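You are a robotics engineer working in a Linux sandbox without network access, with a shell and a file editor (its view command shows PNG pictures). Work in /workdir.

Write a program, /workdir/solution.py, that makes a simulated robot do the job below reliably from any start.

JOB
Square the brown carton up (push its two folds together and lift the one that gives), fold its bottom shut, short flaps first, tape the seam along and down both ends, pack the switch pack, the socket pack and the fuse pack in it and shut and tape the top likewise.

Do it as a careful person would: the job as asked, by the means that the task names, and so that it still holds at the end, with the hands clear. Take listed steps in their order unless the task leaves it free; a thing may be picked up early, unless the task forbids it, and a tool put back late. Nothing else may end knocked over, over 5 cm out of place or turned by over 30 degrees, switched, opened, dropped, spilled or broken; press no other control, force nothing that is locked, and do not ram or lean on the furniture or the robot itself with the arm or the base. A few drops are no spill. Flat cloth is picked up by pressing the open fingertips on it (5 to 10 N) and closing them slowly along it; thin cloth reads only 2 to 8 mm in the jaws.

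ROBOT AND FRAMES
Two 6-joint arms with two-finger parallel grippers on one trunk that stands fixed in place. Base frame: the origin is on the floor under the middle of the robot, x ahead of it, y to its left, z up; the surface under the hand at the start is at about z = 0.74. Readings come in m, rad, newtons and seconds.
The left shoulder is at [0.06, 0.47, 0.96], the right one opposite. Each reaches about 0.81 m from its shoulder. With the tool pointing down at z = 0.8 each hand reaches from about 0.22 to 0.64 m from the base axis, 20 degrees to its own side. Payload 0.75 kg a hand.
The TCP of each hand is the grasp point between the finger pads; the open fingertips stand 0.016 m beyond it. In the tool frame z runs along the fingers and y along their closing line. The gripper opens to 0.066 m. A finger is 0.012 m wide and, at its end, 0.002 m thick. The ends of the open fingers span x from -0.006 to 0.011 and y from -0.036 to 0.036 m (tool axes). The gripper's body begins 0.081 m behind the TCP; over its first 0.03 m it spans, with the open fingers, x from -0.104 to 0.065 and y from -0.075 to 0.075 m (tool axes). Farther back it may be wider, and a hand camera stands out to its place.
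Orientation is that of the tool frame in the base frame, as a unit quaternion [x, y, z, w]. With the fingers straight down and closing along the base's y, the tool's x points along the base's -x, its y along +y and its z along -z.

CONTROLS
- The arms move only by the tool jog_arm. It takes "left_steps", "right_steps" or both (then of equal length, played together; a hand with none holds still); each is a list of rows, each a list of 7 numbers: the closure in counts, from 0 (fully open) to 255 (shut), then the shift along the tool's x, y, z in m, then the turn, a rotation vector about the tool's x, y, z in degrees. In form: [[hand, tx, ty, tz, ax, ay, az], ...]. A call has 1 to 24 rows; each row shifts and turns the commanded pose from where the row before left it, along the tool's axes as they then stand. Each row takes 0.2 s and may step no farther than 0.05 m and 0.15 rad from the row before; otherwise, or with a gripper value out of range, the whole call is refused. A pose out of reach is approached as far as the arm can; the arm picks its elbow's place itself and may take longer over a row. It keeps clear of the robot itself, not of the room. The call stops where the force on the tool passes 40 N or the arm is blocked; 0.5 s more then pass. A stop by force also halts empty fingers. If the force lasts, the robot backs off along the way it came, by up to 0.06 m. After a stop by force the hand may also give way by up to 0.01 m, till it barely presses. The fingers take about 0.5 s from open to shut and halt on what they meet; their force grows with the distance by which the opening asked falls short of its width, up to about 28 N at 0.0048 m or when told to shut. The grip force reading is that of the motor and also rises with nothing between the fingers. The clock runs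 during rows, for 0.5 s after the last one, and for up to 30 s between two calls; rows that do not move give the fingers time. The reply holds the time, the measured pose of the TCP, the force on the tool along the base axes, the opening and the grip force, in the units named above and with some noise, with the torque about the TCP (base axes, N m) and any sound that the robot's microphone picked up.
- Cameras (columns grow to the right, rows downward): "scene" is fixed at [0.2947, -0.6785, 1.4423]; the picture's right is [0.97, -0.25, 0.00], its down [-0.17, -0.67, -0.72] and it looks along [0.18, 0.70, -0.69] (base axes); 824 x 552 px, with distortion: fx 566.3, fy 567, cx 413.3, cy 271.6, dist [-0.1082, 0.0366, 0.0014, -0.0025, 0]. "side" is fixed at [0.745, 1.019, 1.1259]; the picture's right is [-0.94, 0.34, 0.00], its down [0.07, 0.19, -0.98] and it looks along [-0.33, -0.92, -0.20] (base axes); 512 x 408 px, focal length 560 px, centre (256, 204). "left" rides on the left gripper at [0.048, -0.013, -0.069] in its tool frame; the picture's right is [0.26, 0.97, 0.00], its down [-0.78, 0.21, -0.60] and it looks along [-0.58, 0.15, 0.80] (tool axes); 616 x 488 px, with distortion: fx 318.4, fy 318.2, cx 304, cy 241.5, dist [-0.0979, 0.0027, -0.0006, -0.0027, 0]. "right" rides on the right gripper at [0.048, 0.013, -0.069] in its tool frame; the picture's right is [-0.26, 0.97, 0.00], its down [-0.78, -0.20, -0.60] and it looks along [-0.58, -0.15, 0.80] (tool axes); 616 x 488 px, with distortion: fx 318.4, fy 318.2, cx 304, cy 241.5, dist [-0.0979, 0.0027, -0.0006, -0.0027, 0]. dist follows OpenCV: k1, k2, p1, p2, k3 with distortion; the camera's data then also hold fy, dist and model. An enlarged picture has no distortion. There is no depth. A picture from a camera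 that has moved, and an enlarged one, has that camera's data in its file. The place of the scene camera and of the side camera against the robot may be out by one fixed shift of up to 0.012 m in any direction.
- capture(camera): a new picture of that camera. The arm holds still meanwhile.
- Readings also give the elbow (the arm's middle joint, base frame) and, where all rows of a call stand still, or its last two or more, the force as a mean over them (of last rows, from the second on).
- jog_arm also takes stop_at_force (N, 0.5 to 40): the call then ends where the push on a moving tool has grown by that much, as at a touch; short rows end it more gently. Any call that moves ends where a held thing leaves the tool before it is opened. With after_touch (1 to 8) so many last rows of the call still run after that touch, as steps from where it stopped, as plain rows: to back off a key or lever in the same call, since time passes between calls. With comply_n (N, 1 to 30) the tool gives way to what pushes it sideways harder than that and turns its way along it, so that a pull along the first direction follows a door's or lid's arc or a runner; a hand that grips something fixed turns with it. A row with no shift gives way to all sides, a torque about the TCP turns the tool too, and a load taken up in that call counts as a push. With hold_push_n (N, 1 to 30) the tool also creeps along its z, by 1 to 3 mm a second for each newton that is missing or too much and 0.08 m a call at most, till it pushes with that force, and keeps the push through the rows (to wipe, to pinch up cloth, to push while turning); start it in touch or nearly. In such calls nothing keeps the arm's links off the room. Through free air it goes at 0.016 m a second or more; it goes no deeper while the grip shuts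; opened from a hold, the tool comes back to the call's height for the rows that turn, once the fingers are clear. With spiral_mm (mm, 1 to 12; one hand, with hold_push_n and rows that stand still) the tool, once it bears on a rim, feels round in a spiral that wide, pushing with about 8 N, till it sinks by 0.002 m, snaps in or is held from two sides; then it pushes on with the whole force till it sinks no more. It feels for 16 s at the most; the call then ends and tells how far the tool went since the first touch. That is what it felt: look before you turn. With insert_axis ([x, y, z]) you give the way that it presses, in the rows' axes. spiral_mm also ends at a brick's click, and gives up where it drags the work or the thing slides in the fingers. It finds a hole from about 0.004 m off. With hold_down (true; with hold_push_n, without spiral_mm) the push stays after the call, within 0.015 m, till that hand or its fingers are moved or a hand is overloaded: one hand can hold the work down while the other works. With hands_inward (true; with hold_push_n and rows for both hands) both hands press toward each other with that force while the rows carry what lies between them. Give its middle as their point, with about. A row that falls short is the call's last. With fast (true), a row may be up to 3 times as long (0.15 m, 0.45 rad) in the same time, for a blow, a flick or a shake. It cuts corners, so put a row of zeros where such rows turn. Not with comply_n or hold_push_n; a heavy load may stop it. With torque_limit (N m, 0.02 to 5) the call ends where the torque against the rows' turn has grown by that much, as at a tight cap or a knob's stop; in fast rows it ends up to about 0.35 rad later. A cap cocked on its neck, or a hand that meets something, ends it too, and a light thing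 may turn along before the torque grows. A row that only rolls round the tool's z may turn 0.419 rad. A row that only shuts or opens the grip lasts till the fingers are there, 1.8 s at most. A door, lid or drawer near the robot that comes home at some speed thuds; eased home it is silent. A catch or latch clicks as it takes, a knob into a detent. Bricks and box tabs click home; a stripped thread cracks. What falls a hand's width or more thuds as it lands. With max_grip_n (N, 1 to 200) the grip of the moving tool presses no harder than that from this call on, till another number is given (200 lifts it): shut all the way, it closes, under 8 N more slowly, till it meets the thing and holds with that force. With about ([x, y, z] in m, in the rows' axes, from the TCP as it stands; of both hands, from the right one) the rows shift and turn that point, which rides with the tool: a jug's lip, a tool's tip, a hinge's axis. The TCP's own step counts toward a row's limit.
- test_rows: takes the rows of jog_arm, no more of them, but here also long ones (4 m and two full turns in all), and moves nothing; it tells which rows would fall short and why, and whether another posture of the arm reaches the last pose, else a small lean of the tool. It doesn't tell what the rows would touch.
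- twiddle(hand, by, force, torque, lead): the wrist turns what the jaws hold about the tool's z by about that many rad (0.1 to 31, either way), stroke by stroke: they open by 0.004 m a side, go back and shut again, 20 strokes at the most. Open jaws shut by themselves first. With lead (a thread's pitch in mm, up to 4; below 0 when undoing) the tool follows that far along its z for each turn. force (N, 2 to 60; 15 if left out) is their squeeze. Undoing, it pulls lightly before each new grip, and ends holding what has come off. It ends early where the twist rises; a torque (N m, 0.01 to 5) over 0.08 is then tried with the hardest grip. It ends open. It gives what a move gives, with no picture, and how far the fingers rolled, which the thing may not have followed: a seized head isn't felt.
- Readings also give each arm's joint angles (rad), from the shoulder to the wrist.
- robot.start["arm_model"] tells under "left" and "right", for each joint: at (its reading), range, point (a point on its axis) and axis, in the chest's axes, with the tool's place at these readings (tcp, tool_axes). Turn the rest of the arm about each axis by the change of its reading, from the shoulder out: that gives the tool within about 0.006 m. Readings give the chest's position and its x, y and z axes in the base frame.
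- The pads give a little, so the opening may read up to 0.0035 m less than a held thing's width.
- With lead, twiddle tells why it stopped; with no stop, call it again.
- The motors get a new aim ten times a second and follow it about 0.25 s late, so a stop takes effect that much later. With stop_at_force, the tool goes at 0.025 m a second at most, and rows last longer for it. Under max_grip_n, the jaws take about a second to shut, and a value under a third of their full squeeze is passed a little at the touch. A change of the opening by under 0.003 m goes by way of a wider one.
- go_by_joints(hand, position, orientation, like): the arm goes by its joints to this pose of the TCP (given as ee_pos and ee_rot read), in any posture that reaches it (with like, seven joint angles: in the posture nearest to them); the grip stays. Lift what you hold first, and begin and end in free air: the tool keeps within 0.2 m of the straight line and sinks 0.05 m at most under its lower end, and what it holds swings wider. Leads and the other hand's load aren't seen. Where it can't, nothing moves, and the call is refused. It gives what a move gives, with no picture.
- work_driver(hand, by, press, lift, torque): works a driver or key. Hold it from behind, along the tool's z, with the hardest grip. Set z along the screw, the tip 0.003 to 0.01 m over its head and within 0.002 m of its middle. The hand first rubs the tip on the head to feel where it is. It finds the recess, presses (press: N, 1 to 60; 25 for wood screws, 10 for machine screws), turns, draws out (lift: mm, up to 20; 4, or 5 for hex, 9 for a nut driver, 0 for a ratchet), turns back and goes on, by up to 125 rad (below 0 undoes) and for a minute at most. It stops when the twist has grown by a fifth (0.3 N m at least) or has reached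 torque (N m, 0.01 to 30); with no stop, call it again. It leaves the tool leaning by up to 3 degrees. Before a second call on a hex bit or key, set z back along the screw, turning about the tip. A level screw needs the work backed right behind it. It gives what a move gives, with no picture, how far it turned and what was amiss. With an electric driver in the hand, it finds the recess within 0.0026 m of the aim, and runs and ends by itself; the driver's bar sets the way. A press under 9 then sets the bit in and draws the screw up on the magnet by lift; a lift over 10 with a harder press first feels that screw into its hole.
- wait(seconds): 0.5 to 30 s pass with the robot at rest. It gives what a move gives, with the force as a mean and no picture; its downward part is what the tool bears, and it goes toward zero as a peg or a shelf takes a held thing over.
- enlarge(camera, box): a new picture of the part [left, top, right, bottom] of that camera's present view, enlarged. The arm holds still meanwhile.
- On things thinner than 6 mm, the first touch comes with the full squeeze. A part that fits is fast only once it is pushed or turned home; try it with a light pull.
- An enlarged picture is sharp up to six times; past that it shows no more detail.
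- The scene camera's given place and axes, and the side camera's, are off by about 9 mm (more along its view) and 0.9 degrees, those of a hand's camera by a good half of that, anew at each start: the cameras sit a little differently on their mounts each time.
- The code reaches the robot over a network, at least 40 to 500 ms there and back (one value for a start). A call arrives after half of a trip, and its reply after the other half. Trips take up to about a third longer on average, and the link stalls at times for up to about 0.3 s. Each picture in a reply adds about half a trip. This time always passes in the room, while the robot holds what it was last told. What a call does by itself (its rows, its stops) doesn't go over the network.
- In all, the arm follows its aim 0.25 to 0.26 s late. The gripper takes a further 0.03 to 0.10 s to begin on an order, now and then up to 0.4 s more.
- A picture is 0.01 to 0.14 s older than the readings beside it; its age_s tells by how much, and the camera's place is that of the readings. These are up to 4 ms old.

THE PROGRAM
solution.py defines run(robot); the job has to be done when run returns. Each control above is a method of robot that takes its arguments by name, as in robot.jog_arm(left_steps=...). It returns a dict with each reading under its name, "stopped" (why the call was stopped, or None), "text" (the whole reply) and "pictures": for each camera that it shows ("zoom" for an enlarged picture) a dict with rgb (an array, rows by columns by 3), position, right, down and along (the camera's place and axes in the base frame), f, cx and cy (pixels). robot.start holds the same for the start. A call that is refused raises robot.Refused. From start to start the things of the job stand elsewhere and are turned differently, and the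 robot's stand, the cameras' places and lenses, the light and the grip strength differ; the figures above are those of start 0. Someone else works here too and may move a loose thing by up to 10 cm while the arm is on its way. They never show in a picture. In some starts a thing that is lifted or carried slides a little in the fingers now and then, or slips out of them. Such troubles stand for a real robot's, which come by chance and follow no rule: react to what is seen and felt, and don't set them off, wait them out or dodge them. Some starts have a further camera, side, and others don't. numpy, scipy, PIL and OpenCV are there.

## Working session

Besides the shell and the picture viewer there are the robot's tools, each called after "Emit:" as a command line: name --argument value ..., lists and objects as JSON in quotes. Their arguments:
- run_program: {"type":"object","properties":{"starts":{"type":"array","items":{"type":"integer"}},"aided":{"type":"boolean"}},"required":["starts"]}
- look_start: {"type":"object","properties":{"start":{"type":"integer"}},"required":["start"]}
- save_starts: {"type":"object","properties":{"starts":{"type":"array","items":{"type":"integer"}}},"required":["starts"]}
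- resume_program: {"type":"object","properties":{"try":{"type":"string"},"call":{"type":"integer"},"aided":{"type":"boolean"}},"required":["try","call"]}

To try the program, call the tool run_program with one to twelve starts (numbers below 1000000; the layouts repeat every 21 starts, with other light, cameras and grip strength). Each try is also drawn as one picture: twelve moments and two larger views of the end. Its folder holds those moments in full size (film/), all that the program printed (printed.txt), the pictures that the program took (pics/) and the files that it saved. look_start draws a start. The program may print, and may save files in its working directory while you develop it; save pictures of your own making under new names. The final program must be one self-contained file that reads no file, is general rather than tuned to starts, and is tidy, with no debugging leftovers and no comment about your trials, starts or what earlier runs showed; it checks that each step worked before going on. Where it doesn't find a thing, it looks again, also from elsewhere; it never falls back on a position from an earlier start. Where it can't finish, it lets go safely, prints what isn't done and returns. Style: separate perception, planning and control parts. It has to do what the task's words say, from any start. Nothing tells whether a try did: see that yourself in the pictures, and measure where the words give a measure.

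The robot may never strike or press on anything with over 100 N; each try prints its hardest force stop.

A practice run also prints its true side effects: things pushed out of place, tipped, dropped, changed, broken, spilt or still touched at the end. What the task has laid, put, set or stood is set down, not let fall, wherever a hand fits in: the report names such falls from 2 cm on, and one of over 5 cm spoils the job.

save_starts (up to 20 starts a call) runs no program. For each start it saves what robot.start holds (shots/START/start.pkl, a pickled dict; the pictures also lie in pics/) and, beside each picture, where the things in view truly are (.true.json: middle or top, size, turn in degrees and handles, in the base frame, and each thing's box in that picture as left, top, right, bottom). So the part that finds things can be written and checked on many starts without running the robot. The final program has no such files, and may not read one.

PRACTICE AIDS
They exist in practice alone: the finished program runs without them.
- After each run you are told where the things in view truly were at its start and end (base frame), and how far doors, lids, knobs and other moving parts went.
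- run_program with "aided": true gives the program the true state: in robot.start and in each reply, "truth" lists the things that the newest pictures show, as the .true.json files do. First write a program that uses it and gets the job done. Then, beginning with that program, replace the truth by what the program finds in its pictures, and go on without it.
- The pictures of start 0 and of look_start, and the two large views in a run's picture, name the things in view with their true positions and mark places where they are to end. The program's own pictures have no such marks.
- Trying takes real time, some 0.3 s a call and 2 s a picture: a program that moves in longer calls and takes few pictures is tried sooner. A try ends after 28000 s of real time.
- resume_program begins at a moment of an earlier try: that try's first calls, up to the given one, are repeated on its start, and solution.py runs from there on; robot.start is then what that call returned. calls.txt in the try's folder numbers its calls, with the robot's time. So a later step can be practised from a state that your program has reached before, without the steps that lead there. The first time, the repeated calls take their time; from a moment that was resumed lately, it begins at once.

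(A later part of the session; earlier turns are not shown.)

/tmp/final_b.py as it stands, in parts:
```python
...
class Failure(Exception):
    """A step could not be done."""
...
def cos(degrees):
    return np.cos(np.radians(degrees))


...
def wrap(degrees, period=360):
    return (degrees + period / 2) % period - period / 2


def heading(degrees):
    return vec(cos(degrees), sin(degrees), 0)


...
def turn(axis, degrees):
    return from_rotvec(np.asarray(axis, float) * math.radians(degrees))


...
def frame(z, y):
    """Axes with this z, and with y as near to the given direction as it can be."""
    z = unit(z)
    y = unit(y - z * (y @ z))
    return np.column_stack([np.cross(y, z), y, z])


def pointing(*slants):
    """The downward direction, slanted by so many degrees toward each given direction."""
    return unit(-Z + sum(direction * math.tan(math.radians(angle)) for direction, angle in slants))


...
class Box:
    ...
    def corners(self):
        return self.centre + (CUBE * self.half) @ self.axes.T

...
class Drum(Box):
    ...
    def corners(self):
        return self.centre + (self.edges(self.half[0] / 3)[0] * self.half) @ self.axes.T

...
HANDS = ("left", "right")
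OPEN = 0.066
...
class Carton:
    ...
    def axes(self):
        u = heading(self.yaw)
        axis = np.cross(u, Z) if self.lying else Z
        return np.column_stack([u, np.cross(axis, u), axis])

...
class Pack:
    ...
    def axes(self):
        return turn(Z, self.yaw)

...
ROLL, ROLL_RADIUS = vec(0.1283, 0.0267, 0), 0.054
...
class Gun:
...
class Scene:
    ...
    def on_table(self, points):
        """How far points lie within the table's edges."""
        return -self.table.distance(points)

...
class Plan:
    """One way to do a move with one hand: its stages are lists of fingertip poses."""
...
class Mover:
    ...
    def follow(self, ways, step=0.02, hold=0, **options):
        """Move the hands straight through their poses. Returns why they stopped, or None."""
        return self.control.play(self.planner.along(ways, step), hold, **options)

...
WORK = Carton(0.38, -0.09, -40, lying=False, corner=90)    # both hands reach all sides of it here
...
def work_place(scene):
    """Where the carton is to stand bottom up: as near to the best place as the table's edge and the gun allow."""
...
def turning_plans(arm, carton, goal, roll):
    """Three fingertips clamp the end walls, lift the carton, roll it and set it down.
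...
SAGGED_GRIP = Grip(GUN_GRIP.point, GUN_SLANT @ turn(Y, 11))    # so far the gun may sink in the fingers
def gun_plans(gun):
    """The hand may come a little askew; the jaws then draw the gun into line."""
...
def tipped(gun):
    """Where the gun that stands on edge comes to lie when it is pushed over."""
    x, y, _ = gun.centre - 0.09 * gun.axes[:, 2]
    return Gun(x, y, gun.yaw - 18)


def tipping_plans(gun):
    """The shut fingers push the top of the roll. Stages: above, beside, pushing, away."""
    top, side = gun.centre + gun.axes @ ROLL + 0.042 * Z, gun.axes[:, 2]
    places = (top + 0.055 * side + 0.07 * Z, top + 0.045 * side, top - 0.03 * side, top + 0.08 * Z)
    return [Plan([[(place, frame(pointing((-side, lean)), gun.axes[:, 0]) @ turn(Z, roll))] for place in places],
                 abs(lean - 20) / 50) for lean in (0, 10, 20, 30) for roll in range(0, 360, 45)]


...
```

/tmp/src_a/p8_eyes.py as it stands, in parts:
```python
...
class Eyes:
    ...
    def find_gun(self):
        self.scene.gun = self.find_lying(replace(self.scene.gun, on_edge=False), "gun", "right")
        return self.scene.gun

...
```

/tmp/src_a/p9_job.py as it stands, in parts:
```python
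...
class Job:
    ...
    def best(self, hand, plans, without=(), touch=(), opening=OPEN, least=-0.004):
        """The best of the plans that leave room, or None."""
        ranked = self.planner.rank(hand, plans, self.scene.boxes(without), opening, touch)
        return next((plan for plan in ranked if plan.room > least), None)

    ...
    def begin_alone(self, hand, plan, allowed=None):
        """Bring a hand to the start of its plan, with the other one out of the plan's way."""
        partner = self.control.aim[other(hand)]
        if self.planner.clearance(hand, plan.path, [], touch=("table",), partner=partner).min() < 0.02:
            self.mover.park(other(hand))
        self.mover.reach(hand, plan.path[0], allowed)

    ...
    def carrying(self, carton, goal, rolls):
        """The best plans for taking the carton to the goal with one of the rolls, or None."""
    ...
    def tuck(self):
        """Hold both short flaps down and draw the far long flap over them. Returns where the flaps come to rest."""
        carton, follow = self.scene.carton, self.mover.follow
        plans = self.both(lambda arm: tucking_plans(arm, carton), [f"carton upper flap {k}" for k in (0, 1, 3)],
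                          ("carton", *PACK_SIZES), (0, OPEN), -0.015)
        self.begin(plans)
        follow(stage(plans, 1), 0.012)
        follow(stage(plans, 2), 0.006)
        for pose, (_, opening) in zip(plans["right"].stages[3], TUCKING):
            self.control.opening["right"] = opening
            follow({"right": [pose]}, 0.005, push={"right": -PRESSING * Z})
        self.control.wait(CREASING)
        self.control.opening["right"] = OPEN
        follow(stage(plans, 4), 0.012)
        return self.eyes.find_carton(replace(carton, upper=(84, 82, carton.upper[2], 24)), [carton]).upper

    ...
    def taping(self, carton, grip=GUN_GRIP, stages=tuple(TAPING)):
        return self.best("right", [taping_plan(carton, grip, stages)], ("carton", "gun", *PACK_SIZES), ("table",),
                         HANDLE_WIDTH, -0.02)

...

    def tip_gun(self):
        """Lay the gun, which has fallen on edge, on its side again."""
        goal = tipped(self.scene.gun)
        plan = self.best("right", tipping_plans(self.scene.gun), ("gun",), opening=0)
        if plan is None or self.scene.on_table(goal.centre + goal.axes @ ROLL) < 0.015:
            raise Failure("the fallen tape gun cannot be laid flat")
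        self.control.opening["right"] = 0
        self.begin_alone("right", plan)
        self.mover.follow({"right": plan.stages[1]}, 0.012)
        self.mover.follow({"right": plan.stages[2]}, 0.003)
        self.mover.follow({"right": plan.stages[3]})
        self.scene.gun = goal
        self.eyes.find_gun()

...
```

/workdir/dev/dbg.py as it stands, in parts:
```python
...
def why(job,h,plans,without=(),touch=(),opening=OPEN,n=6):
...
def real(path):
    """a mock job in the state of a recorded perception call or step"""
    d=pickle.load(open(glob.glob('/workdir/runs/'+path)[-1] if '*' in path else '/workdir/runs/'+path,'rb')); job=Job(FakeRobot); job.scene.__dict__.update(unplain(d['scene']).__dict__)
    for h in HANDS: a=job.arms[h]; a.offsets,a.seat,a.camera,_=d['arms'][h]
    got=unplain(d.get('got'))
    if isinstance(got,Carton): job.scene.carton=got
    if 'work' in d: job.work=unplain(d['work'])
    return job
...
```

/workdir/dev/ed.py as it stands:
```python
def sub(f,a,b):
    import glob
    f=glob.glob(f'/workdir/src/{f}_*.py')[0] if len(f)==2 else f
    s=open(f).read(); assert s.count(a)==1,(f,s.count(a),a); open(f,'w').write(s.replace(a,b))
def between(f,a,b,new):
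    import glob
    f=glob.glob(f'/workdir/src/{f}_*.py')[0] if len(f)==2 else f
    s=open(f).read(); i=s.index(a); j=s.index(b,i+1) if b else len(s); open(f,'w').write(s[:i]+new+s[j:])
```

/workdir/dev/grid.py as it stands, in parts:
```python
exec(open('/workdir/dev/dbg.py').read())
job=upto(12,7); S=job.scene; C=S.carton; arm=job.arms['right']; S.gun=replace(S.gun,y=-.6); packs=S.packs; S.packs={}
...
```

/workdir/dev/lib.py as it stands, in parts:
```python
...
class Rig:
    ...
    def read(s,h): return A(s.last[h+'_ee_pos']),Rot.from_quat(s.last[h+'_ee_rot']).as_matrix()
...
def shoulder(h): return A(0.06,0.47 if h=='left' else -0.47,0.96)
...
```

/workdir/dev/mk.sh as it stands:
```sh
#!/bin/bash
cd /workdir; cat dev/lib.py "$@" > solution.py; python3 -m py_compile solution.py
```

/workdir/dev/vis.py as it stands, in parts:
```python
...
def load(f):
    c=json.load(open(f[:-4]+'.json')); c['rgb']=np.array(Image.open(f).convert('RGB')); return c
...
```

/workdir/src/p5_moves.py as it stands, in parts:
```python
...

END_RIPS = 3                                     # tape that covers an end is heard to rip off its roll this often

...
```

View /tmp/s98.png

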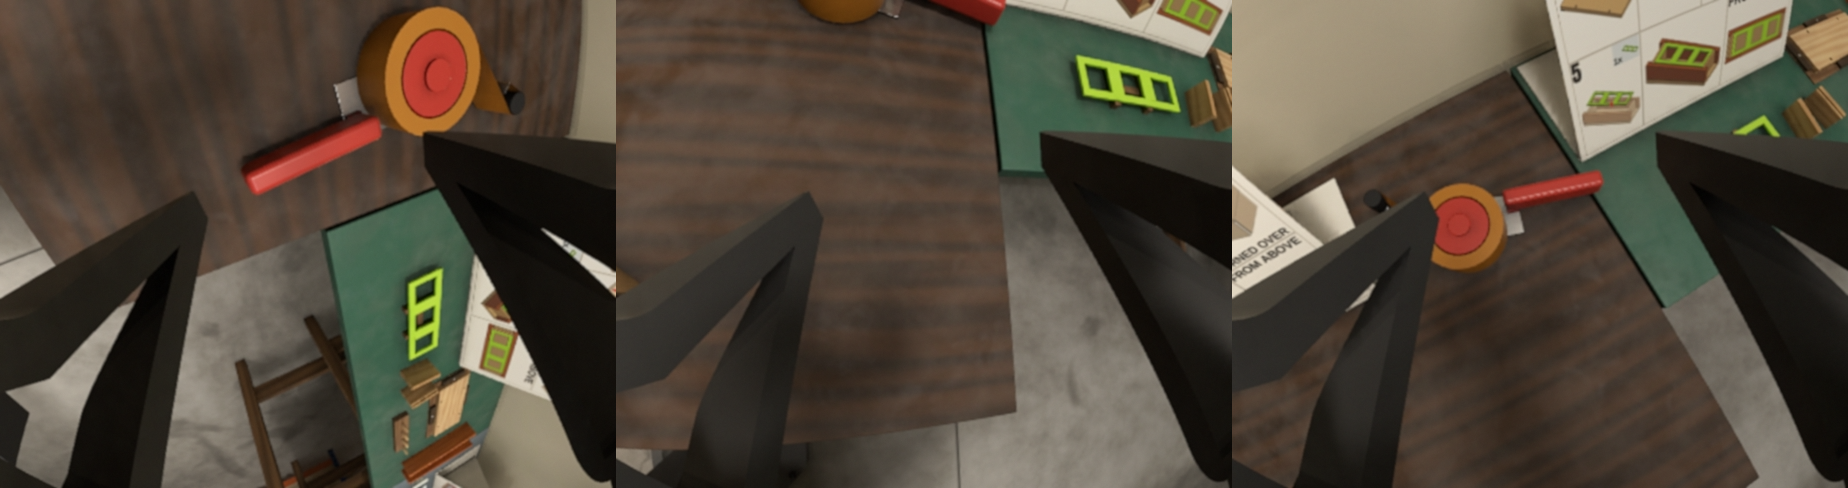

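```bash
cd /workdir; sed -n 425,486p solution.py; sed -n 1066,1079p solution.py; grep -n "sliding_plans\|def slide\|def take_up\|def release\|def check_hold" solution.py; sed -n 2200,2300p solution.py; grep -n "def take_up" -A24 solution.py; grep -n "def pair" -A24 solution.py;  grep -n "def rank" -A32 solution.py; grep -n "def find_lying" -A40 solution.py
```

```text
                         for along in np.linspace(height - length, length - height, 4)])


# The tape gun's frame: origin in the middle of the handle, x toward the nose, z up when it lies.
GUN_HEIGHT = 0.029
ROLL, ROLL_RADIUS = vec(0.1283, 0.0267, 0), 0.054
ROLLER, ROLLER_RADIUS = vec(0.2335, -0.0335, 0), 0.0125
TAPE_WIDTH, HANDLE_WIDTH = 0.048, 0.022
GUN_MASS, GUN_BALANCE = 0.55, vec(0.12, 0, 0)
GUN_PARTS = [block("gun handle", (-0.06, -0.011, -0.016), (0.068, 0.011, 0.016)),
             Drum("gun roll", ROLL, np.eye(3), vec(ROLL_RADIUS, ROLL_RADIUS, TAPE_WIDTH / 2)),
             Drum("gun hub", ROLL, np.eye(3), vec(0.038, 0.038, TAPE_WIDTH / 2 + 0.0005)),
             Box("gun tape", vec(0.1985, -0.012, 0), turn(Z, -55), vec(0.041, 0.0005, TAPE_WIDTH / 2)),
             Drum("gun roller", ROLLER, np.eye(3), vec(ROLLER_RADIUS, ROLLER_RADIUS, 0.026))]
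GUN_RED_PARTS = [GUN_PARTS[0], GUN_PARTS[2]]
GUN_SPHERES = np.array([[-0.045, 0, 0, 0.02], [0, 0, 0, 0.02], [*ROLLER, 0.029], [0.2, -0.01, 0, 0.029]]
                       + [[*(ROLL + 0.03 * heading(a)), 0.029] for a in range(0, 360, 60)])


@dataclass(frozen=True)
class Gun:
    x: float
    y: float
    yaw: float
    on_edge: bool = False                        # after a fall it may stand on its roll's rim and its handle's end

    @property
    def centre(self):
        return vec(self.x, self.y, TABLE + (0.032 if self.on_edge else GUN_HEIGHT))

    @property
    def axes(self):
        return turn(Z, self.yaw) @ (turn(Y, -21.4) @ turn(X, -90) if self.on_edge else np.eye(3))

    def boxes(self):
        return [box.placed(self.centre, self.axes) for box in GUN_PARTS]


@dataclass
class Grip:
    """The pose of the fingertips in the frame of a thing."""
    point: np.ndarray
    axes: np.ndarray

    def on(self, centre, axes):
        """The fingertips' pose when the thing has this one."""
        return centre + axes @ self.point, axes @ self.axes

    def carried(self, point, tool):
        """The thing's pose when the fingertips have this one."""
        axes = tool @ self.axes.T
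        return point - axes @ self.point, axes

    def in_tool(self, points):
        return (points - self.point) @ self.axes + TIP

    def spheres(self, spheres):
        return np.column_stack([self.in_tool(spheres[:, :3]), spheres[:, 3]])


@dataclass
class Scene:
def sliding_plans(thing, goal, spot, size):
    """Press the open fingertips on a spot of a thing's top and slide it. Labels are openings."""
    plans = []
    for bearing, lean in itertools.product(range(0, 360, 30), (-36, -27, -15, 0, 15, 27, 36)):
        chord = min(size[0] / max(abs(sin(bearing)), 0.01), size[1] / max(abs(cos(bearing)), 0.01))
        grip = Grip(spot + TIP_WIDTH / 2 * abs(sin(lean)) * Z, turn(Z, bearing) @ turn(Y, -lean) @ DOWN)
        (start, tool), (end, end_tool) = (grip.on(vec(x, y, TABLE), turn(Z, yaw)) for x, y, yaw in (thing, goal))
        opening = min(OPEN, chord - 0.026)
        stages = [[(start + 0.06 * Z, tool)], [(start, tool)], [(end, end_tool)], [(end + 0.06 * Z, end_tool)]]
        plans.append(Plan(stages, abs(lean) / 100 + 20 * (OPEN - opening), opening))
    return plans


def shoving_plans(arm, flat, goal):
566:    def check_hold(self, hand, width):
1066:def sliding_plans(thing, goal, spot, size):
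1082:    return sliding_plans((flat.x, flat.y, flat.yaw), (goal.x, goal.y, goal.yaw), spot, (1, 1))
2209:    def slide(self, plans):
2220:    def slides(self, pack, zone):
2233:            plans = sliding_plans(places[0], places[index], pack.size[2] * Z, pack.size)
2239:    def slide_pack(self, name, zone, suits=lambda pack: True, or_best=True):
2534:    def take_up(self, hand, plan, width, force):
2543:    def release(self, hand, opening=OPEN):
    def begin_alone(self, hand, plan, allowed=None):
        """Bring a hand to the start of its plan, with the other one out of the plan's way."""
        partner = self.control.aim[other(hand)]
        if self.planner.clearance(hand, plan.path, [], touch=("table",), partner=partner).min() < 0.02:
            self.mover.park(other(hand))
        self.mover.reach(hand, plan.path[0], allowed)

    # ---------------------------------------------------------------- making room

    def slide(self, plans):
        """Press on a thing from the hands' places above it, slide it and lift off."""
        follow, down = self.mover.follow, -DRAGGING / len(plans) ** 0.5 * Z
        ways = {hand: plan.stages[2][0][0] - plan.stages[1][0][0] for hand, plan in plans.items()}
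        follow(stage(plans, 1, 0.006 * Z), 0.015)
        follow(stage(plans, 1), 0.003, 2, push=dict.fromkeys(plans, down))
        follow(stage(plans, 2), 0.008, 1, push={hand: down - 0.35 * down[2] * way / max(np.linalg.norm(way), 0.02)
                                                for hand, way in ways.items()})
        follow(stage(plans, 2), push=dict.fromkeys(plans, down / 3))
        follow(stage(plans, 3), 0.008)

    def slides(self, pack, zone):
        """Ways to slide a pack to a better place, the best first: the hand, its plan and the pack there."""
        places, badness = pack_places(self.scene, pack, zone, self.work, self.arms["left"].shoulder)
        moves = places - places[0]
        cost = badness + 0.1 * np.linalg.norm(moves[:, :2], axis=1) + np.abs(moves[:, 2]) / 9000
        useless = badness > max(0.7 * badness[0], badness[0] - 0.015) if zone else alike(places, places[0])
        cost[useless | ~moves.any(1)] = np.inf
        reached = np.array([stretch(places, self.arms[hand].shoulder) < 0.03 for hand in HANDS])
        cost = np.where(reached & reached[:, :1], cost, np.inf)
        for _ in range(40):
            side, index = np.unravel_index(cost.argmin(), cost.shape)
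            if np.isinf(cost[side, index]):
                return
            plans = sliding_plans(places[0], places[index], pack.size[2] * Z, pack.size)
            plan = self.best(HANDS[side], plans, touch=(pack.name,), least=0.002)
            if plan is not None:
                yield HANDS[side], plan, Pack(pack.name, *places[index], pack.size)
            cost[side, alike(places, places[index])] = np.inf

    def slide_pack(self, name, zone, suits=lambda pack: True, or_best=True):
        """Slide a pack to a place that suits or, if there is none, to the best other. Returns whether it could."""
        chosen = None
        for option in itertools.islice(self.slides(self.scene.packs[name], zone), 10):
            if suits(option[2]):
                chosen = option
                break
            chosen = chosen or or_best and option
        if chosen:
            hand, plan, goal = chosen
            self.control.opening[hand] = plan.label
            self.begin_alone(hand, plan)
            self.slide({hand: plan})
            self.eyes.find_pack(goal, hand)
        return bool(chosen)

    def clear(self, zone, gather=False):
        """Slide the packs out of a zone and, if asked, into the left hand's reach."""
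        slides = dict.fromkeys(self.scene.packs, 3)
        while True:
            far = {name: stretch(pack.centre, self.arms["left"].shoulder) for name, pack in self.scene.packs.items()}
            relay = [RELAY] if gather and max(far.values()) > 0.03 else []
            zones = {name: zone + (relay if far[name] < 0 else []) for name in sorted(far, key=far.get, reverse=True)}
            astray = [name for name in zones
                      if pack_gap(self.scene.packs[name], zones[name]) < 0 or gather and far[name] > 0]
            moved = next((name for name in astray if slides[name] and self.slide_pack(name, zones[name])), None)
            if moved is None:
                return
            slides[moved] -= 1

    def make_room(self):
        """Slide the packs and the flat carton till the hands have room at both folds."""
        for attempt in range(4):
            flat = self.scene.carton
            goal = squaring_place(self.scene, self.arms["left"].shoulder) if attempt < 3 else flat
            halfway = replace(flat, x=(flat.x + goal.x) / 2, y=(flat.y + goal.y) / 2, yaw=(flat.yaw + goal.yaw) / 2)
            self.clear(squaring_zone(goal) + [halfway.ground()] + work_zone(self.work), gather=True)
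            if is_near(flat, goal, 0.005, 1):
                return
            plans = self.both(lambda arm: shoving_plans(arm, flat, goal), (), ("carton", "table"), (0.03, 0.03))
            self.begin(plans)
            self.slide(plans)
            self.eyes.find_carton(goal, [flat])

    # ---------------------------------------------------------------- squaring and turning

    def square(self):
        self.work = work_place(self.scene)
        for force, wider in SQUEEZES:
            if self.scene.carton.corner < 10:
                self.make_room()
            before = self.scene.carton
            force = min(force, strongest_squeeze(vec(before.x, before.y, before.yaw), self.arms["left"].shoulder))
            opened = self.push_folds(force if before.corner < 10 else 6, wider)
            expected = with_corner(before, 92, SQUARING_SLIDE * (before.corner < 10)) if opened else before
            carton = self.eyes.find_carton(expected, [before, with_corner(before, 55)])
            if abs(carton.corner - 90) < 9:
                return
        raise Failure("the carton does not stay square")

    def push_folds(self, force, wider):
        """Open the carton past square and hold it there. Returns whether it gave."""
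2534:    def take_up(self, hand, plan, width, force):
2535-        """Shut the hand on a thing. Returns whether it has it; if not, the hand has gone up again."""
2536-        self.control.grip(hand, 0, max_grip_n=force)
2537-        if abs(self.control.width(hand) - width) < 0.005:
2538-            return True
2539-        self.control.grip(hand, OPEN)
2540-        self.mover.follow({hand: plan.stages[0]})
2541-        return False
2542-
2543-    def release(self, hand, opening=OPEN):
2544-        self.arms[hand].held, self.arms[hand].load, self.set_down = np.zeros((0, 4)), (0.0, np.zeros(3)), None
2545-        self.control.grip(hand, opening)
2546-
2547-    def lay_back(self, hand, plan, index, allowed=None):
2548-        """Put what the hand holds back where the plan's stage of that index took it."""
2549-        if not self.mover.try_reach(hand, plan.path[-1], allowed):
2550-            self.begin_alone(hand, plan, allowed)
2551-        self.control.settle(hand)
2552-        (point, tool), = plan.stages[index]
2553-        self.mover.follow({hand: [(point + 0.025 * Z, tool)]}, 0.015)
2554-        self.mover.follow({hand: [(point, tool)]}, 0.005)
2555-        self.release(hand)
2556-        self.mover.follow({hand: plan.stages[0]}, 0.015)
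2557-
2558-    def put_in(self, pack, grip, pick):
704:    def pair(self, ranked, least=-0.004):
705-        """The best plans for both hands, of equally many stages, that keep the hands apart."""
706-        options = sorted(itertools.product(ranked["left"][:8], ranked["right"][:8]),
707-                         key=lambda both: -both[0].score - both[1].score)
708-        best = None
709-        for left, right in options:
710-            if min(left.room, right.room) < least:
711-                continue
712-            joints = {}
713-            for hand, plan in zip(HANDS, (left, right)):
714-                poses = [pose for stage in plan.stages for pose in stage]
715-                joints[hand] = self.arms[hand].joints(*map(np.array, zip(*poses)), plan.path[0, 4] < 0)
716-            apart = self.clearance("left", joints["left"], [], touch=("table",), partner=joints["right"]).min()
717-            score = left.score + right.score + 2 * min(apart / 0.015, 1)
718-            if apart > least and (best is None or score > best[0]):
719-                best = score, {"left": left, "right": right}
720-        if best is None:
721-            raise Failure("the hands cannot both reach their places")
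722-        return best[1]
723-
724-    def along(self, ways, step):
725-        """Joint paths that take each hand straight through its poses, all in step."""
726-        ways = {hand: [self.control.aimed(hand), *poses] for hand, poses in ways.items()}
727-        paths = {hand: [] for hand in ways}
728-        for k in range(len(next(iter(ways.values()))) - 1):
688:    def rank(self, hand, plans, boxes, opening=None, touch=(), flips=(False, True), room=0.015):
689-        """The plans that the arm can follow, best first, each with its joint path."""
690-        arm, out = self.arms[hand], []
691-        for plan in plans:
692-            points, tools = interpolate([pose for stage in plan.stages for pose in stage])
693-            for flipped in flips:
694-                path = arm.joints(points, tools, flipped)
695-                margin = min(joint_margin(path).min(), 0.6 - np.abs(np.diff(path, axis=0)).max(initial=0))
696-                if not margin > 0.015:
697-                    continue
698-                gap = self.clearance(hand, path, boxes, opening, touch).min()
699-                travel = np.abs(path[0] - self.control.aim[hand]).sum()
700-                score = min(margin / 0.2, 1) + 2 * min(gap / room, 1) - plan.cost - 0.02 * travel
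701-                out.append(replace(plan, path=path, room=gap, score=score))
702-        return sorted(out, key=lambda plan: -plan.score)
703-
704-    def pair(self, ranked, least=-0.004):
705-        """The best plans for both hands, of equally many stages, that keep the hands apart."""
706-        options = sorted(itertools.product(ranked["left"][:8], ranked["right"][:8]),
707-                         key=lambda both: -both[0].score - both[1].score)
708-        best = None
709-        for left, right in options:
710-            if min(left.room, right.room) < least:
711-                continue
712-            joints = {}
713-            for hand, plan in zip(HANDS, (left, right)):
714-                poses = [pose for stage in plan.stages for pose in stage]
715-                joints[hand] = self.arms[hand].joints(*map(np.array, zip(*poses)), plan.path[0, 4] < 0)
716-            apart = self.clearance("left", joints["left"], [], touch=("table",), partner=joints["right"]).min()
717-            score = left.score + right.score + 2 * min(apart / 0.015, 1)
718-            if apart > least and (best is None or score > best[0]):
719-                best = score, {"left": left, "right": right}
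720-        if best is None:
2088:    def find_lying(self, expected, name, hand):
2089-        """Measure where a pack or the gun lies, from afar as well if it is not at its place."""
2090-        distance, slope, at_first_sight = (0.3, 65, 0.68) if name == "gun" else (0.24, 55, 0.8)
2091-        views, guess = [], expected
2092-        for attempt in range(5):
2093-            views += self.look([hand], guess.centre, distance + 0.12 * (attempt % 2), slope, views)
2094-            rests = [expected, replace(expected, on_edge=True)] if name == "gun" and attempt else [expected]
2095-            quality, guess = max((self.match_lying(rest, guess, name, views) for rest in rests), key=lambda own: own[0])
2096-            if quality > (0.5 if attempt else at_first_sight):
2097-                return guess
2098-        raise Failure(f"the {name} is not found")
2099-
2100-    def find_pack(self, expected, hand="left"):
2101-        self.scene.packs[expected.name] = expected
2102-        self.scene.packs[expected.name] = self.find_lying(expected, expected.name, hand)
2103-        return self.scene.packs[expected.name]
2104-
2105-    def find_gun(self):
2106-        self.scene.gun = self.find_lying(replace(self.scene.gun, on_edge=False), "gun", "right")
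2107-        return self.scene.gun
2108-
2109-    def find_held(self, hand, grip, boxes, name, views):
2110-        """Measure how a thing sits in a hand: it may have turned and slid between the pads. None if it is not seen."""
2111-        point, tool = self.control.pose(hand)
2112-
2113-        def seated(values):
2114-            return Grip(grip.point + values[:3], from_rotvec(np.radians(values[3:])) @ grip.axes)
2115-
2116-        def make(values):
2117-            pose = seated(values).carried(point, tool)
2118-            return [box.placed(*pose) for box in boxes]
2119-
2120-        spread, others = GUN_PLAY if name == "gun" else PACK_PLAY, self.obstacles(hand)
2121-        values, quality = fit_edges(make, np.zeros(6), spread, views, others, WIDE_REACHES)
2122-        if quality < 0.85:
2123-            shifted = [fit_edges(make, sign * start, spread, views, others, WIDE_REACHES)
2124-                       for start in np.diag(2.5 * spread)[::2] for sign in (1, -1)]
2125-            if name != "gun":
2126-                shifted.append(self.fit(make, [np.zeros(6)], spread / 3, spread, views, name, hand))
2127-            values, quality = max([(values, quality + 0.05), *shifted], key=lambda result: result[1])
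2128-        return seated(values) if quality > 0.45 else None
```

```bash
cd /workdir; cat > /tmp/loc.py <<'E'
import json,numpy as np
def hit(n,px,z):
    c=json.load(open(f'runs/087_start98/pics/{n}.json')); 
    x=(px[0]-c['cx'])/c['f']; y=(px[1]-c['cy'])/c['f']; r=x*x+y*y; k=1+0.1*r
    d=np.array(c['along'])+x*k*np.array(c['right'])+y*k*np.array(c['down']); p=np.array(c['position']); return (p+d*(z-p[2])/d[2]).round(3)
print(hit('180_right',(437,75),.79),hit('180_right',(250,180),.775),hit('180_right',(378,128),.775))
print(hit('259_right',(1458-1232,224),.79),hit('259_right',(1600-1232,180),.775),hit('259_right',(1508-1232,197),.775))
E
python3 /tmp/loc.py; ls runs/085_start77/*.pkl runs/084_start74/*.pkl | grep state; cat dev/ed.py; cat src/mk.sh; nproc
```

```text
[ 0.667 -0.388  0.79 ] [ 0.481 -0.44   0.775] [ 0.611 -0.426  0.775]
[ 0.773 -0.369  0.79 ] [ 0.742 -0.561  0.775] [ 0.779 -0.442  0.775]
runs/084_start74/state0.pkl
runs/084_start74/state1.pkl
runs/084_start74/state10.pkl
runs/084_start74/state11.pkl
runs/084_start74/state2.pkl
runs/084_start74/state3.pkl
runs/084_start74/state4.pkl
runs/084_start74/state5.pkl
runs/084_start74/state6.pkl
runs/084_start74/state7.pkl
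runs/084_start74/state8.pkl
runs/084_start74/state9.pkl
runs/085_start77/state0.pkl
runs/085_start77/state1.pkl
runs/085_start77/state10.pkl
runs/085_start77/state11.pkl
runs/085_start77/state2.pkl
runs/085_start77/state3.pkl
runs/085_start77/state4.pkl
runs/085_start77/state5.pkl
runs/085_start77/state6.pkl
runs/085_start77/state7.pkl
runs/085_start77/state8.pkl
runs/085_start77/state9.pkl
def sub(f,a,b):
    import glob
    f=glob.glob(f'/workdir/src/{f}_*.py')[0] if len(f)==2 else f
    s=open(f).read(); assert s.count(a)==1,(f,s.count(a),a); open(f,'w').write(s.replace(a,b))
def between(f,a,b,new):
    import glob
    f=glob.glob(f'/workdir/src/{f}_*.py')[0] if len(f)==2 else f
    s=open(f).read(); i=s.index(a); j=s.index(b,i+1) if b else len(s); open(f,'w').write(s[:i]+new+s[j:])
#!/bin/sh
# mk.sh [dev files...]: build solution.py from the parts, with optional development files appended
cd /workdir && cat src/p[1-9]_*.py "$@" > solution.py && python3 -m py_compile solution.py
2
```

```bash
cd /workdir; cp -r src /tmp/src_b; python3 - <<'E'
exec(open('dev/ed.py').read())
sub('p5','''END_RIPS = 3 ''','''def swung(gun, angle):
    """The lying gun turned about its roll."""
    x, y, _ = gun.centre + gun.axes @ (ROLL - turn(Z, angle) @ ROLL)
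    return Gun(x, y, gun.yaw + angle)


def swinging_plans(gun, angle, outward):
    """The shut fingers, leaning outward, push the handle round the roll. Stages: above, beside, pushing, away."""
    plans = []
    for along, lean, roll in itertools.product((-0.035, 0), (0, 15, 25, 35, 45), range(0, 360, 45)):
        tool = frame(pointing((outward, lean)), np.cross(Z, outward)) @ turn(Z, roll)

        def pose(share, apart, height=0.0):
            own = swung(gun, share * angle)
            side = np.sign(angle) * own.axes[:, 1]
            overhang = 0.016 * max(side @ tool[:, 2], 0) / cos(lean)
            return own.centre + along * own.axes[:, 0] + (apart + overhang) * side + height * Z, tool

        plans.append(Plan([[pose(0, 0.03, 0.07)], [pose(0, 0.03)], [pose(share, 0.015) for share in (0, 0.5, 1)],
                           [pose(1, 0.025), pose(1, 0.025, 0.08)]], lean / 50 + 10 * along))
    return plans


END_RIPS = 3 ''')
between('p9','    def tip_gun(self):','            self.control.opening["right"] = OPEN\n            self.begin_alone("right", plan)','''    def push_gun(self, plans, goal):
        plan = self.best("right", plans, ("gun",), opening=0)
        if plan is None or self.scene.on_table(goal.centre + goal.axes @ ROLL) < 0.015:
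            raise Failure("the tape gun cannot be taken as it lies")
        self.control.opening["right"] = 0
        self.begin_alone("right", plan)
        self.mover.follow({"right": plan.stages[1]}, 0.012)
        self.mover.follow({"right": plan.stages[2]}, 0.003)
        self.mover.follow({"right": plan.stages[3]})
        self.scene.gun = goal
        self.eyes.find_gun()

    def swing_gun(self):
        """Turn the lying gun so that its handle comes toward the shoulder."""
        gun = self.scene.gun
        x, y, _ = gun.centre + gun.axes @ ROLL - self.arms["right"].shoulder
        bearing = math.degrees(math.atan2(y, x))
        angle = np.clip(wrap(bearing - gun.yaw), -70, 70)
        self.push_gun(swinging_plans(gun, angle, heading(bearing)), swung(gun, angle))

    def grasp_gun(self):
        for _ in range(6):
            gun = self.scene.gun
            if gun.on_edge:
                self.push_gun(tipping_plans(gun), tipped(gun))
                continue
            plan = self.best("right", gun_plans(gun), ("gun handle",), ("table",), least=-0.012)
            if plan is None:
                self.swing_gun()
                continue
''')
E
dev/go.sh TRUST=True; cat > /tmp/t1.py <<'E'
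exec(open('/workdir/dev/dbg.py').read())
np.set_printoptions(precision=3,suppress=True)
job=real('085_start77/state6.pkl'); print(job.scene.gun, job.scene.table.corners()[:,:2].min(0), job.scene.table.corners()[:,:2].max(0))
g=Gun(0.761,-0.502,73); job.scene.gun=g
print(job.best("right", gun_plans(g), ("gun handle",), ("table",), least=-0.012))
why(job,'right',swinging_plans(g,-65,heading(8)),("gun",),(),0,4)
p=job.best("right", swinging_plans(g,-65,heading(8)), ("gun",), opening=0); print(p and (p.cost,p.room,p.score))
for a in (-25,-35,-45,-55,-65,-75):
    job.scene.gun=s=swung(g,a); p=job.best("right", gun_plans(s), ("gun handle",), ("table",), least=-0.012); print(s,p and (p.room,p.score))
why(job,'right',gun_plans(swung(g,-65)),("gun",),("table",),OPEN,2)
job=real('084_start74/state11.pkl'); print(job.scene.carton, job.work, work_place(job.scene), job.scene.table.corners()[:,0].min(), job.scene.gun, WORK)
c=replace(job.scene.carton,x=.448,y=-.027,yaw=-45); job.scene.carton=c; w=work_place(job.scene)
print('taping',[bool(job.taping(replace(c,yaw=c.yaw+d))) for d in (2,0,-2,-4)], bool(job.taping(c,SAGGED_GRIP,("round",))))
for dx in (-.02,-.01,0,.01,.02):
    goal=replace(w,x=w.x+dx,upper=c.upper,lower=c.lower); p=job.carrying(c,goal,(0,)); print(goal.x,goal.y,goal.yaw,p and [round(q.room,4) for q in p.values()], bool(job.taping(replace(goal,yaw=goal.yaw-2))), bool(job.taping(goal,SAGGED_GRIP,("round",))))
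goal=replace(w,upper=c.upper,lower=c.lower)
for h,o in zip(HANDS,(0,OPEN)): why(job,h,turning_plans(job.arms[h],c,goal,0),("carton",),(),o,5)
E
time OMP_NUM_THREADS=1 python3 /tmp/t1.py; cat dev/aid.py | tail -70; sed -n '/def steps/,/def best/p' src/p9_job.py; grep -n "def survey" -A30 src/p8_eyes.py
```

```text
Gun(x=np.float64(0.5461446150035433), y=np.float64(-0.44497911372498017), yaw=np.float64(10.015596185178602), on_edge=False) [ 0.287 -0.478] [1.    0.228]
None
right m -0.00 (36, True, np.int64(21), 23) [ 0.008  0.493  1.876 -1.531 -0.095 -1.726] gap -0.068 beyond 2
right m -0.00 (32, True, np.int64(21), 23) [ 0.009  0.493  1.862 -1.674 -0.095  1.56 ] gap -0.068 beyond 4
right m -0.01 (37, True, np.int64(21), 23) [ 0.012  0.493  1.875 -1.545 -0.093 -0.925] gap -0.052 beyond 0
right m -0.01 (39, True, np.int64(21), 23) [ 0.012  0.493  1.865 -1.649 -0.093  0.751] gap -0.045 beyond 1
None
Gun(x=np.float64(0.706970462776119), y=np.float64(-0.4847110435923767), yaw=48, on_edge=False) None
Gun(x=np.float64(0.6883143344351668), y=np.float64(-0.47152902969942695), yaw=38, on_edge=False) (np.float64(0.00944234327868454), np.float64(1.4671399378081131))
Gun(x=np.float64(0.672230667294297), y=np.float64(-0.4553076775286086), yaw=28, on_edge=False) (np.float64(0.013679953339067505), np.float64(2.7335743121591394))
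Gun(x=np.float64(0.659208155440857), y=np.float64(-0.4365398646572318), yaw=18, on_edge=False) (np.float64(0.014872763226385241), np.float64(2.577892786978765))
Gun(x=np.float64(0.6496424813078043), y=np.float64(-0.4157958415824218), yaw=8, on_edge=False) (np.float64(0.016055694949702465), np.float64(1.6024728260226153))
Gun(x=np.float64(0.6438242930632073), y=np.float64(-0.39370590494832447), yaw=-2, on_edge=False) (np.float64(0.013679953339067297), np.float64(1.97538580629871))
right m 0.07 (6, True, np.int64(6), 10) [ 0.044  0.87   1.412 -2.008 -0.175 -1.302] gap 0.031 table 6
right m 0.07 (6, False, np.int64(6), 10) [0.044 0.87  1.412 1.133 0.169 1.839] gap 0.031 table 6
Carton(x=np.float64(0.4219808079076526), y=np.float64(-0.05019117551941323), yaw=np.float64(-50.228519690862036), lying=False, corner=91.81721452617853, upper=(87, 87, np.float64(52.180908266212356), np.float64(53.992112252406855)), lower=(87, 87, np.float64(89.0), np.float64(89.0))) Carton(x=np.float64(0.42947378918039003), y=np.float64(-0.04526310540980497), yaw=-43, lying=False, corner=90, upper=(0.0, 0.0, 0.0, 0.0), lower=(0.0, 0.0, 0.0, 0.0)) Carton(x=np.float64(0.44947378918039005), y=-0.09, yaw=-40.0, lying=False, corner=90, upper=(0.0, 0.0, 0.0, 0.0), lower=(0.0, 0.0, 0.0, 0.0)) 0.35447378918039 Gun(x=np.float64(0.453546305174099), y=np.float64(-0.36375379323331053), yaw=np.float64(-7.0622038643476115), on_edge=False) Carton(x=0.38, y=-0.09, yaw=-40, lying=False, corner=90, upper=(0.0, 0.0, 0.0, 0.0), lower=(0.0, 0.0, 0.0, 0.0))
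taping [False, False, False, False] False
0.42947378918039003 -0.09 -40.0 [np.float64(0.0103), np.float64(0.0117)] True True
0.43947378918039004 -0.09 -40.0 [np.float64(0.0103), np.float64(0.0117)] True True
0.44947378918039005 -0.09 -40.0 [np.float64(0.005), np.float64(0.0117)] True True
0.45947378918039006 -0.09 -40.0 [np.float64(0.0023), np.float64(0.0117)] True True
0.46947378918039007 -0.09 -40.0 None True True
left m 0.50 (32, False, np.int64(14), 24) [ 1.25   0.726  1.691 -1.485  0.71   1.566] gap 0.006 fuse pack 14
left m 0.50 (34, False, np.int64(14), 24) [ 1.251  0.726  1.704 -1.501  0.709 -1.555] gap 0.006 fuse pack 14
left m 0.49 (34, True, np.int64(2), 24) [ 1.191  0.295  2.123  1.575 -0.592  1.562] gap 0.006 fuse pack 14
left m 0.49 (32, True, np.int64(3), 24) [ 1.189  0.344  2.111  1.522 -0.592 -1.517] gap 0.006 fuse pack 14
left m 0.47 (8, False, np.int64(14), 24) [ 1.251  0.751  1.813 -1.961  0.784  2.02 ] gap 0.004 fuse pack 14
right m 0.12 (239, True, np.int64(7), 23) [ 0.274  1.099  1.031 -1.848 -1.249  0.05 ] gap -0.007 gun roll 14
right m 0.11 (4, False, np.int64(7), 23) [0.272 1.116 1.002 1.289 1.323 0.061] gap -0.010 gun roll 14
right m 0.04 (237, False, np.int64(8), 23) [ 0.342  1.178  0.726  0.997  1.479 -2.472] gap 0.012 switch pack 8
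right m 0.04 (237, True, np.int64(8), 23) [ 0.342  1.178  0.726 -2.145 -1.411  0.67 ] gap 0.012 switch pack 8
right m 0.02 (2, False, np.int64(8), 23) [0.339 1.198 0.695 0.995 1.489 0.677] gap 0.012 switch pack 8
        d = [got.x - t.x, got.y - t.y]; dy = wrap(got.yaw - t.yaw, 180 if isinstance(t, Pack) else 360); o = f3(d) + ' %.1f' % dy
        bad = np.hypot(*d) > .006 or abs(dy) > 3
        if isinstance(t, Carton):
            e = np.array(got.upper) - t.upper; o += ' c%.0f %s' % (got.corner - t.corner, f3(e, 1)); bad |= abs(got.corner - t.corner) > 5 or np.abs(e).max() > 12
        log(s.note, 'err', o, 'BAD' if bad else '', show=bad)
        return t if bad and not TRUST else got
    def survey(s):
        s.record('survey', (), super().survey)
        S = s.scene
        if s.spy.truth:
            s.spy.capture(camera='scene')
            things = [S.carton, S.gun, *S.packs.values()]
            def err(sh):
                s.shift = sh; return np.array([[k.x - s.true(k).x, k.y - s.true(k).y] for k in things]).ravel()
            s.shift = least_squares(err, np.zeros(3), x_scale=[.01, .01, 1]).x
            log(s.note, 'shift', s.shift, 'err', f3(err(s.shift)), f3([wrap(k.yaw - s.true(k).yaw, 180) for k in things], 1), show=True)
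    def find_carton(s, expected, likely=(), hands=HANDS, views=()):
        got = s.record('carton', (expected, list(likely)), lambda: RealEyes.find_carton(s, expected, likely, hands, views), views)
        s.scene.carton = s.judge(got, expected); return s.scene.carton
    def find_lying(s, expected, *a):
        return s.judge(s.record('lying', (expected, *a), lambda: RealEyes.find_lying(s, expected, *a)), expected)
    def find_held(s, hand, grip, boxes, colour, views):
        got = s.record('held', (hand, grip, boxes, colour), lambda: RealEyes.find_held(s, hand, grip, boxes, colour, views), views)
        o = 'none' if got is None else f3(grip.axes.T @ (got.point - grip.point)) + f3(np.degrees(to_rotvec(grip.axes.T @ got.axes)), 1)
        if s.spy.truth and colour != 'gun':
            for g in (grip, got or grip):
                c = g.carried(*s.control.pose(hand))[0]; t = s.true(Pack(colour, 0, 0, 0, (0, 0, 0))); o += ' err' + f3([c[0] - t.x, c[1] - t.y, c[2] - s.spy.truth[colour]['centre'][2]])
        log(s.note, o, show=got is None); return got
RealRoller = Roller
class Roller(RealRoller):
    def truly(s):
        spy = s.control.robot
        if not spy.truth: return ''
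        t = spy.truth['red tape gun']; h = np.array(t['handles'][0]); d = unit(np.array(t['centre']) - h); A = s.grip.carried(*s.control.pose('right'))[1]
        A = turn(Z, -spy.job.eyes.shift[2]) @ A; A = from_rotvec(np.cross(unit(A @ vec(.0933, .0173, 0)), d)) @ A; k = true_carton(spy); B = k.axes.T @ A
        return 'true%s%s p%.0f axle%s' % ('' if t['n'] == spy.n else '?', f3((h + A @ ROLLER - k.at(0, 0, SHUT)) @ k.axes), np.degrees(np.arctan2(-B[2, 0], B[0, 0])), f3(B[::2, 2], 57))
    def roll(s, way, *a, **k):
        n = []
        if way is TAPING['beside']: RIPS.clear(); s.lat = []
        for w in way:
            n += super().roll([w], *a, **k); t = s.truly(); log('     roller', w, f3(s.place()), t, 'give', f3(s.give), 'aside %.0f' % (1000 * s.aside))
            if t.startswith('true(') and a: s.lat.append(int(t.split()[1]))
        RIPS.append(''.join(x[0] for x in n))
        if way is TAPING['cut']: log('  strip', '|'.join(RIPS), f3(s.give), 'lateral', min(s.lat, default=0), max(s.lat, default=0), show=True)
        return n
    def lift_off(s): log('  SNAG', sys.exc_info()[1], '|'.join(RIPS), f3(s.place()), f3(s.give), s.truly(), show=True); super().lift_off()
RIPS = []
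def run(robot):
    global given_mount
    spy = Spy(robot); first = 0; t0 = time.time()
    if RESUME:
        st = pickle.loads(zlib.decompress(base64.b64decode(RESUME))); given_mount = lambda r, h: st['mounts'][h]
        spy.n = st['n'] + 1; spy.start = robot.wait(seconds=0.5); spy.keep(spy.start)
    job = spy.job = Job(spy)
    if RESUME:
        first = st['k']; spy.truth = {**st['truth'], **spy.truth} if spy.truth else {}
        for h in HANDS: a = job.arms[h]; a.offsets, a.seat, a.camera, _ = st['arms'][h]; job.control.take_over(h)
        job.scene.__dict__.update(unplain(st['scene']).__dict__); job.work = unplain(st['work']); job.control.opening.update(st['opening'])
        job.eyes.card, job.eyes.shift, job.eyes.mounts = st['card'], st['shift'], st['mounts']; job.control.command.update(st['command'])
    try:
        for k, (name, step) in list(enumerate(job.steps()))[first:LAST + 1]:
            pickle.dump(dict(k=k, n=spy.n, truth=spy.truth, arms=arm_state(job.arms), scene=plain(job.scene), work=plain(job.work), opening=job.control.opening, command=job.control.command,
                             card=job.eyes.card, shift=job.eyes.shift, mounts=job.eyes.mounts), open('state%d.pkl' % k, 'wb'))
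            log('== %d %s @%d %.0fs %s' % (k, name, spy.n, time.time() - t0, brief(spy) if spy.truth else ''), show=True)
            (EXPERIMENT(job, spy) if EXPERIMENT else step())
    except Exception as e:
        log('TROUBLE', repr(e), [(f.name, f.lineno) for f in traceback.extract_tb(e.__traceback__)][1:], show=True)
    log('end @%d %s' % (spy.n, brief(spy) if spy.truth else ''), show=True)
    pickle.dump(JOINTS, open('joints.pkl', 'wb'))
    if not EXPERIMENT: job.withdraw()
    def steps(self):
        return [("look the table over", self.eyes.survey),
                ("square the carton up", self.square),
                ("stand the carton bottom up", lambda: self.turn_over(-90)),
                ("fold the bottom shut", self.fold_bottom),
                ("tape the bottom", self.tape),
                ("stand the carton on its bottom", lambda: self.turn_over(180)),
                ("open the top flaps wide", self.splay),
                *[(f"pack the {name}", lambda name=name: self.pack(name)) for name in PACK_SIZES],
                ("fold the top shut", self.fold_top),
                ("tape the top", self.tape)]

    # ---------------------------------------------------------------- shared parts

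    def best(self, hand, plans, without=(), touch=(), opening=OPEN, least=-0.004):
57:    def survey(self):
58-        """Look the table over, calibrate the arms by it and find everything."""
59-        self.scene.fixtures, views = UNSEEN, []
60-        for attempt in range(3):
61-            for hand in HANDS:
62-                self.mover.park(other(hand))
63-                for posture in SURVEY[hand]:
64-                    varied = np.array(posture) + attempt * vec(0.06, -0.04, 0, 0, -0.08, 0.25)
65-                    if self.mover.try_reach(hand, varied, hold=2):
66-                        views.append(self.take(hand))
67-            if self.study(views[-24:]):
68-                return
69-        raise Failure("not all of the things were found on the table")
70-
71-    def study(self, views):
72-        calibration = Calibration(views, self.mounts)
73-        flat = self.spot(views, "card", 0.75, [block("", (-0.185, -0.125, -1), (0.185, 0.125, 1))],
74-                         range(-140, -39, 4), 0.006)
75-        self.learn_card(views, Carton(*flat[1:]))
76-        gun = self.spot(views, "red", TABLE + 0.049, GUN_RED_PARTS, range(-180, 180, 4))
77-        found = [flat, *(self.spot(views, name, TABLE + size[2], Pack(name, 0, 0, 0, size).boxes(), range(0, 180, 6),
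78-                                   taken=Gun(*gun[1:]).boxes()) for name, size in PACK_SIZES.items()), gun]
79-        if min(score for score, *_ in found) < 0.3 or np.median(np.abs(calibration.misses())) > 1:
80-            return False
81-        count = len(calibration.values)
82-
83-        def make(values):
84-            calibration.apply(values[:count])
85-            carton, *packs, gun = values[count:].reshape(-1, 3)
86-            self.scene.carton, self.scene.gun = Carton(*carton), Gun(*gun)
87-            self.scene.packs = {name: Pack(name, *place, PACK_SIZES[name]) for name, place in zip(PACK_SIZES, packs)}
real	0m16.356s
user	0m16.215s
sys	0m0.060s
```

```bash
cd /workdir; grep -n "beyond" src/*.py; grep -n "def is_inside" -A3 src/p5_moves.py; grep -n "def joint_margin" -A8 src/*.py; grep -n "def within_reach" -A16 src/*.py;  sed -n '/^class Scene/,/^# ====/p' src/p2_things.py; cat > /tmp/t1.py <<'E'
exec(open('/workdir/dev/dbg.py').read())
np.set_printoptions(precision=3,suppress=True)
job=real('085_start77/state6.pkl')
for b in job.scene.fixtures: print(b.name,b.corners().min(0),b.corners().max(0))
g=Gun(0.761,-0.502,73); job.scene.gun=g
for a in (-30,-45,-65):
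    print(a); why(job,'right',swinging_plans(g,a,heading(8)),("gun","beyond"),(),0,5)
E
time OMP_NUM_THREADS=1 python3 /tmp/t1.py
```

```text
src/p2_things.py:196:        return block("beyond", (ahead, -1.2, TABLE), (1.2, self.table.corners()[:, 1].min() - margin, 1.1))
src/p5_moves.py:38:    """How far points on the table lie beyond the place where that shoulder's hand can surely slide things."""
src/p6_views.py:124:    """Residuals whose squares grow only slowly for misses beyond the scale."""
src/p8_eyes.py:88:            return self.scene.boxes(without=("unseen", "platform", "leaflet", "beyond"))
src/p8_eyes.py:151:        boxes = self.scene.boxes(without=(without, "leaflet", "beyond"))
42:def is_inside(carton, pack):
43-    return carton.ground().distance(pack.centre) < -0.02
44-
45-
src/p1_geometry.py:305:def joint_margin(q):
src/p1_geometry.py-306-    """How far each posture is from joint limits and from the wrist's and elbow's dead points."""
src/p1_geometry.py-307-    margin = np.minimum(q - JOINT_RANGE[:, 0], JOINT_RANGE[:, 1] - q).min(-1)
src/p1_geometry.py-308-    margin = np.minimum(margin, np.minimum(np.abs(q[..., 4]) - 0.1, q[..., 2] - 0.5))
src/p1_geometry.py-309-    return np.nan_to_num(margin, nan=-1.0)
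src/p1_geometry.py:295:    def within_reach(self, point, tool, reach=0.578):
src/p1_geometry.py-296-        """The tool, leant about its fingertips toward the shoulder as far as reach demands."""
src/p1_geometry.py-297-        home = self.shoulder + self.seat[0] - point
src/p1_geometry.py-298-        for _ in range(90):
src/p1_geometry.py-299-            if np.linalg.norm(home + (HAND + TIP[2]) * tool[:, 2]) <= reach:
src/p1_geometry.py-300-                break
src/p1_geometry.py-301-            tool = turn(unit(np.cross(-tool[:, 2], home)), 0.6) @ tool
src/p1_geometry.py-302-        return tool
src/p1_geometry.py-303-
src/p1_geometry.py-304-
src/p1_geometry.py-305-def joint_margin(q):
src/p1_geometry.py-306-    """How far each posture is from joint limits and from the wrist's and elbow's dead points."""
src/p1_geometry.py-307-    margin = np.minimum(q - JOINT_RANGE[:, 0], JOINT_RANGE[:, 1] - q).min(-1)
src/p1_geometry.py-308-    margin = np.minimum(margin, np.minimum(np.abs(q[..., 4]) - 0.1, q[..., 2] - 0.5))
src/p1_geometry.py-309-    return np.nan_to_num(margin, nan=-1.0)
class Scene:
    """What is known to stand on the table."""
    carton: Carton = None
    gun: Gun = None
    packs: dict = field(default_factory=dict)
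    fixtures: list = field(default_factory=list)
    table: Box = None                            # a tall box with the table top's outline

    def boxes(self, without=()):
        things = [thing for thing in (self.carton, self.gun, *self.packs.values()) if thing is not None]
        boxes = [box for thing in things for box in thing.boxes()] + self.fixtures + [PLATFORM]
        return [box for box in boxes if not box.name.startswith(tuple(without))]

    def on_table(self, points):
        """How far points lie within the table's edges."""
        return -self.table.distance(points)

    def past_table(self, ahead, margin):
        """The space to the right of the table, where the next bench stands, from so far ahead on."""
        return block("beyond", (ahead, -1.2, TABLE), (1.2, self.table.corners()[:, 1].min() - margin, 1.1))
leaflet [ 0.759 -0.246  0.69 ] [1.014 0.209 1.028]
beyond [ 0.6  -1.2   0.74] [ 1.2   -0.568  1.1  ]
-30
right m 0.01 (37, True, np.int64(4), 17) [-0.168  1.211  0.658 -2.723 -0.558  0.181] gap 0.025 table 4
right m 0.01 (36, False, np.int64(4), 17) [-0.17   1.212  0.657  0.421  0.553  2.533] gap 0.026 table 7
right m 0.01 (36, True, np.int64(4), 17) [-0.17   1.212  0.657 -2.72  -0.559 -0.609] gap 0.026 table 7
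right m 0.01 (38, False, np.int64(4), 17) [-0.166  1.214  0.647  0.412  0.558 -2.167] gap 0.025 table 4
right m 0.01 (38, True, np.int64(4), 17) [-0.166  1.214  0.647 -2.73  -0.564  0.974] gap 0.025 table 4
-45
right m 0.01 (37, True, np.int64(4), 19) [-0.168  1.211  0.658 -2.723 -0.558  0.181] gap 0.025 table 4
right m 0.01 (36, False, np.int64(4), 19) [-0.17   1.212  0.657  0.421  0.553  2.533] gap 0.026 table 6
right m 0.01 (36, True, np.int64(4), 19) [-0.17   1.212  0.657 -2.72  -0.559 -0.609] gap 0.026 table 6
right m 0.01 (38, True, np.int64(4), 19) [-0.166  1.214  0.647 -2.73  -0.564  0.974] gap 0.025 table 6
right m 0.00 (35, False, np.int64(4), 19) [-0.172  1.217  0.645  0.419  0.56   1.749] gap 0.025 table 5
-65
right m -0.00 (36, True, np.int64(21), 23) [ 0.008  0.493  1.876 -1.531 -0.095 -1.726] gap 0.026 table 5
right m -0.00 (32, True, np.int64(21), 23) [ 0.009  0.493  1.862 -1.674 -0.095  1.56 ] gap 0.026 table 5
right m -0.01 (37, True, np.int64(21), 23) [ 0.012  0.493  1.875 -1.545 -0.093 -0.925] gap 0.025 table 4
right m -0.01 (39, True, np.int64(21), 23) [ 0.012  0.493  1.865 -1.649 -0.093  0.751] gap 0.025 table 6
right m -0.01 (34, False, np.int64(21), 23) [ 0.004  0.494  1.868  1.531  0.092 -0.079] gap 0.025 table 4
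real	0m2.906s
user	0m2.851s
sys	0m0.040s
```

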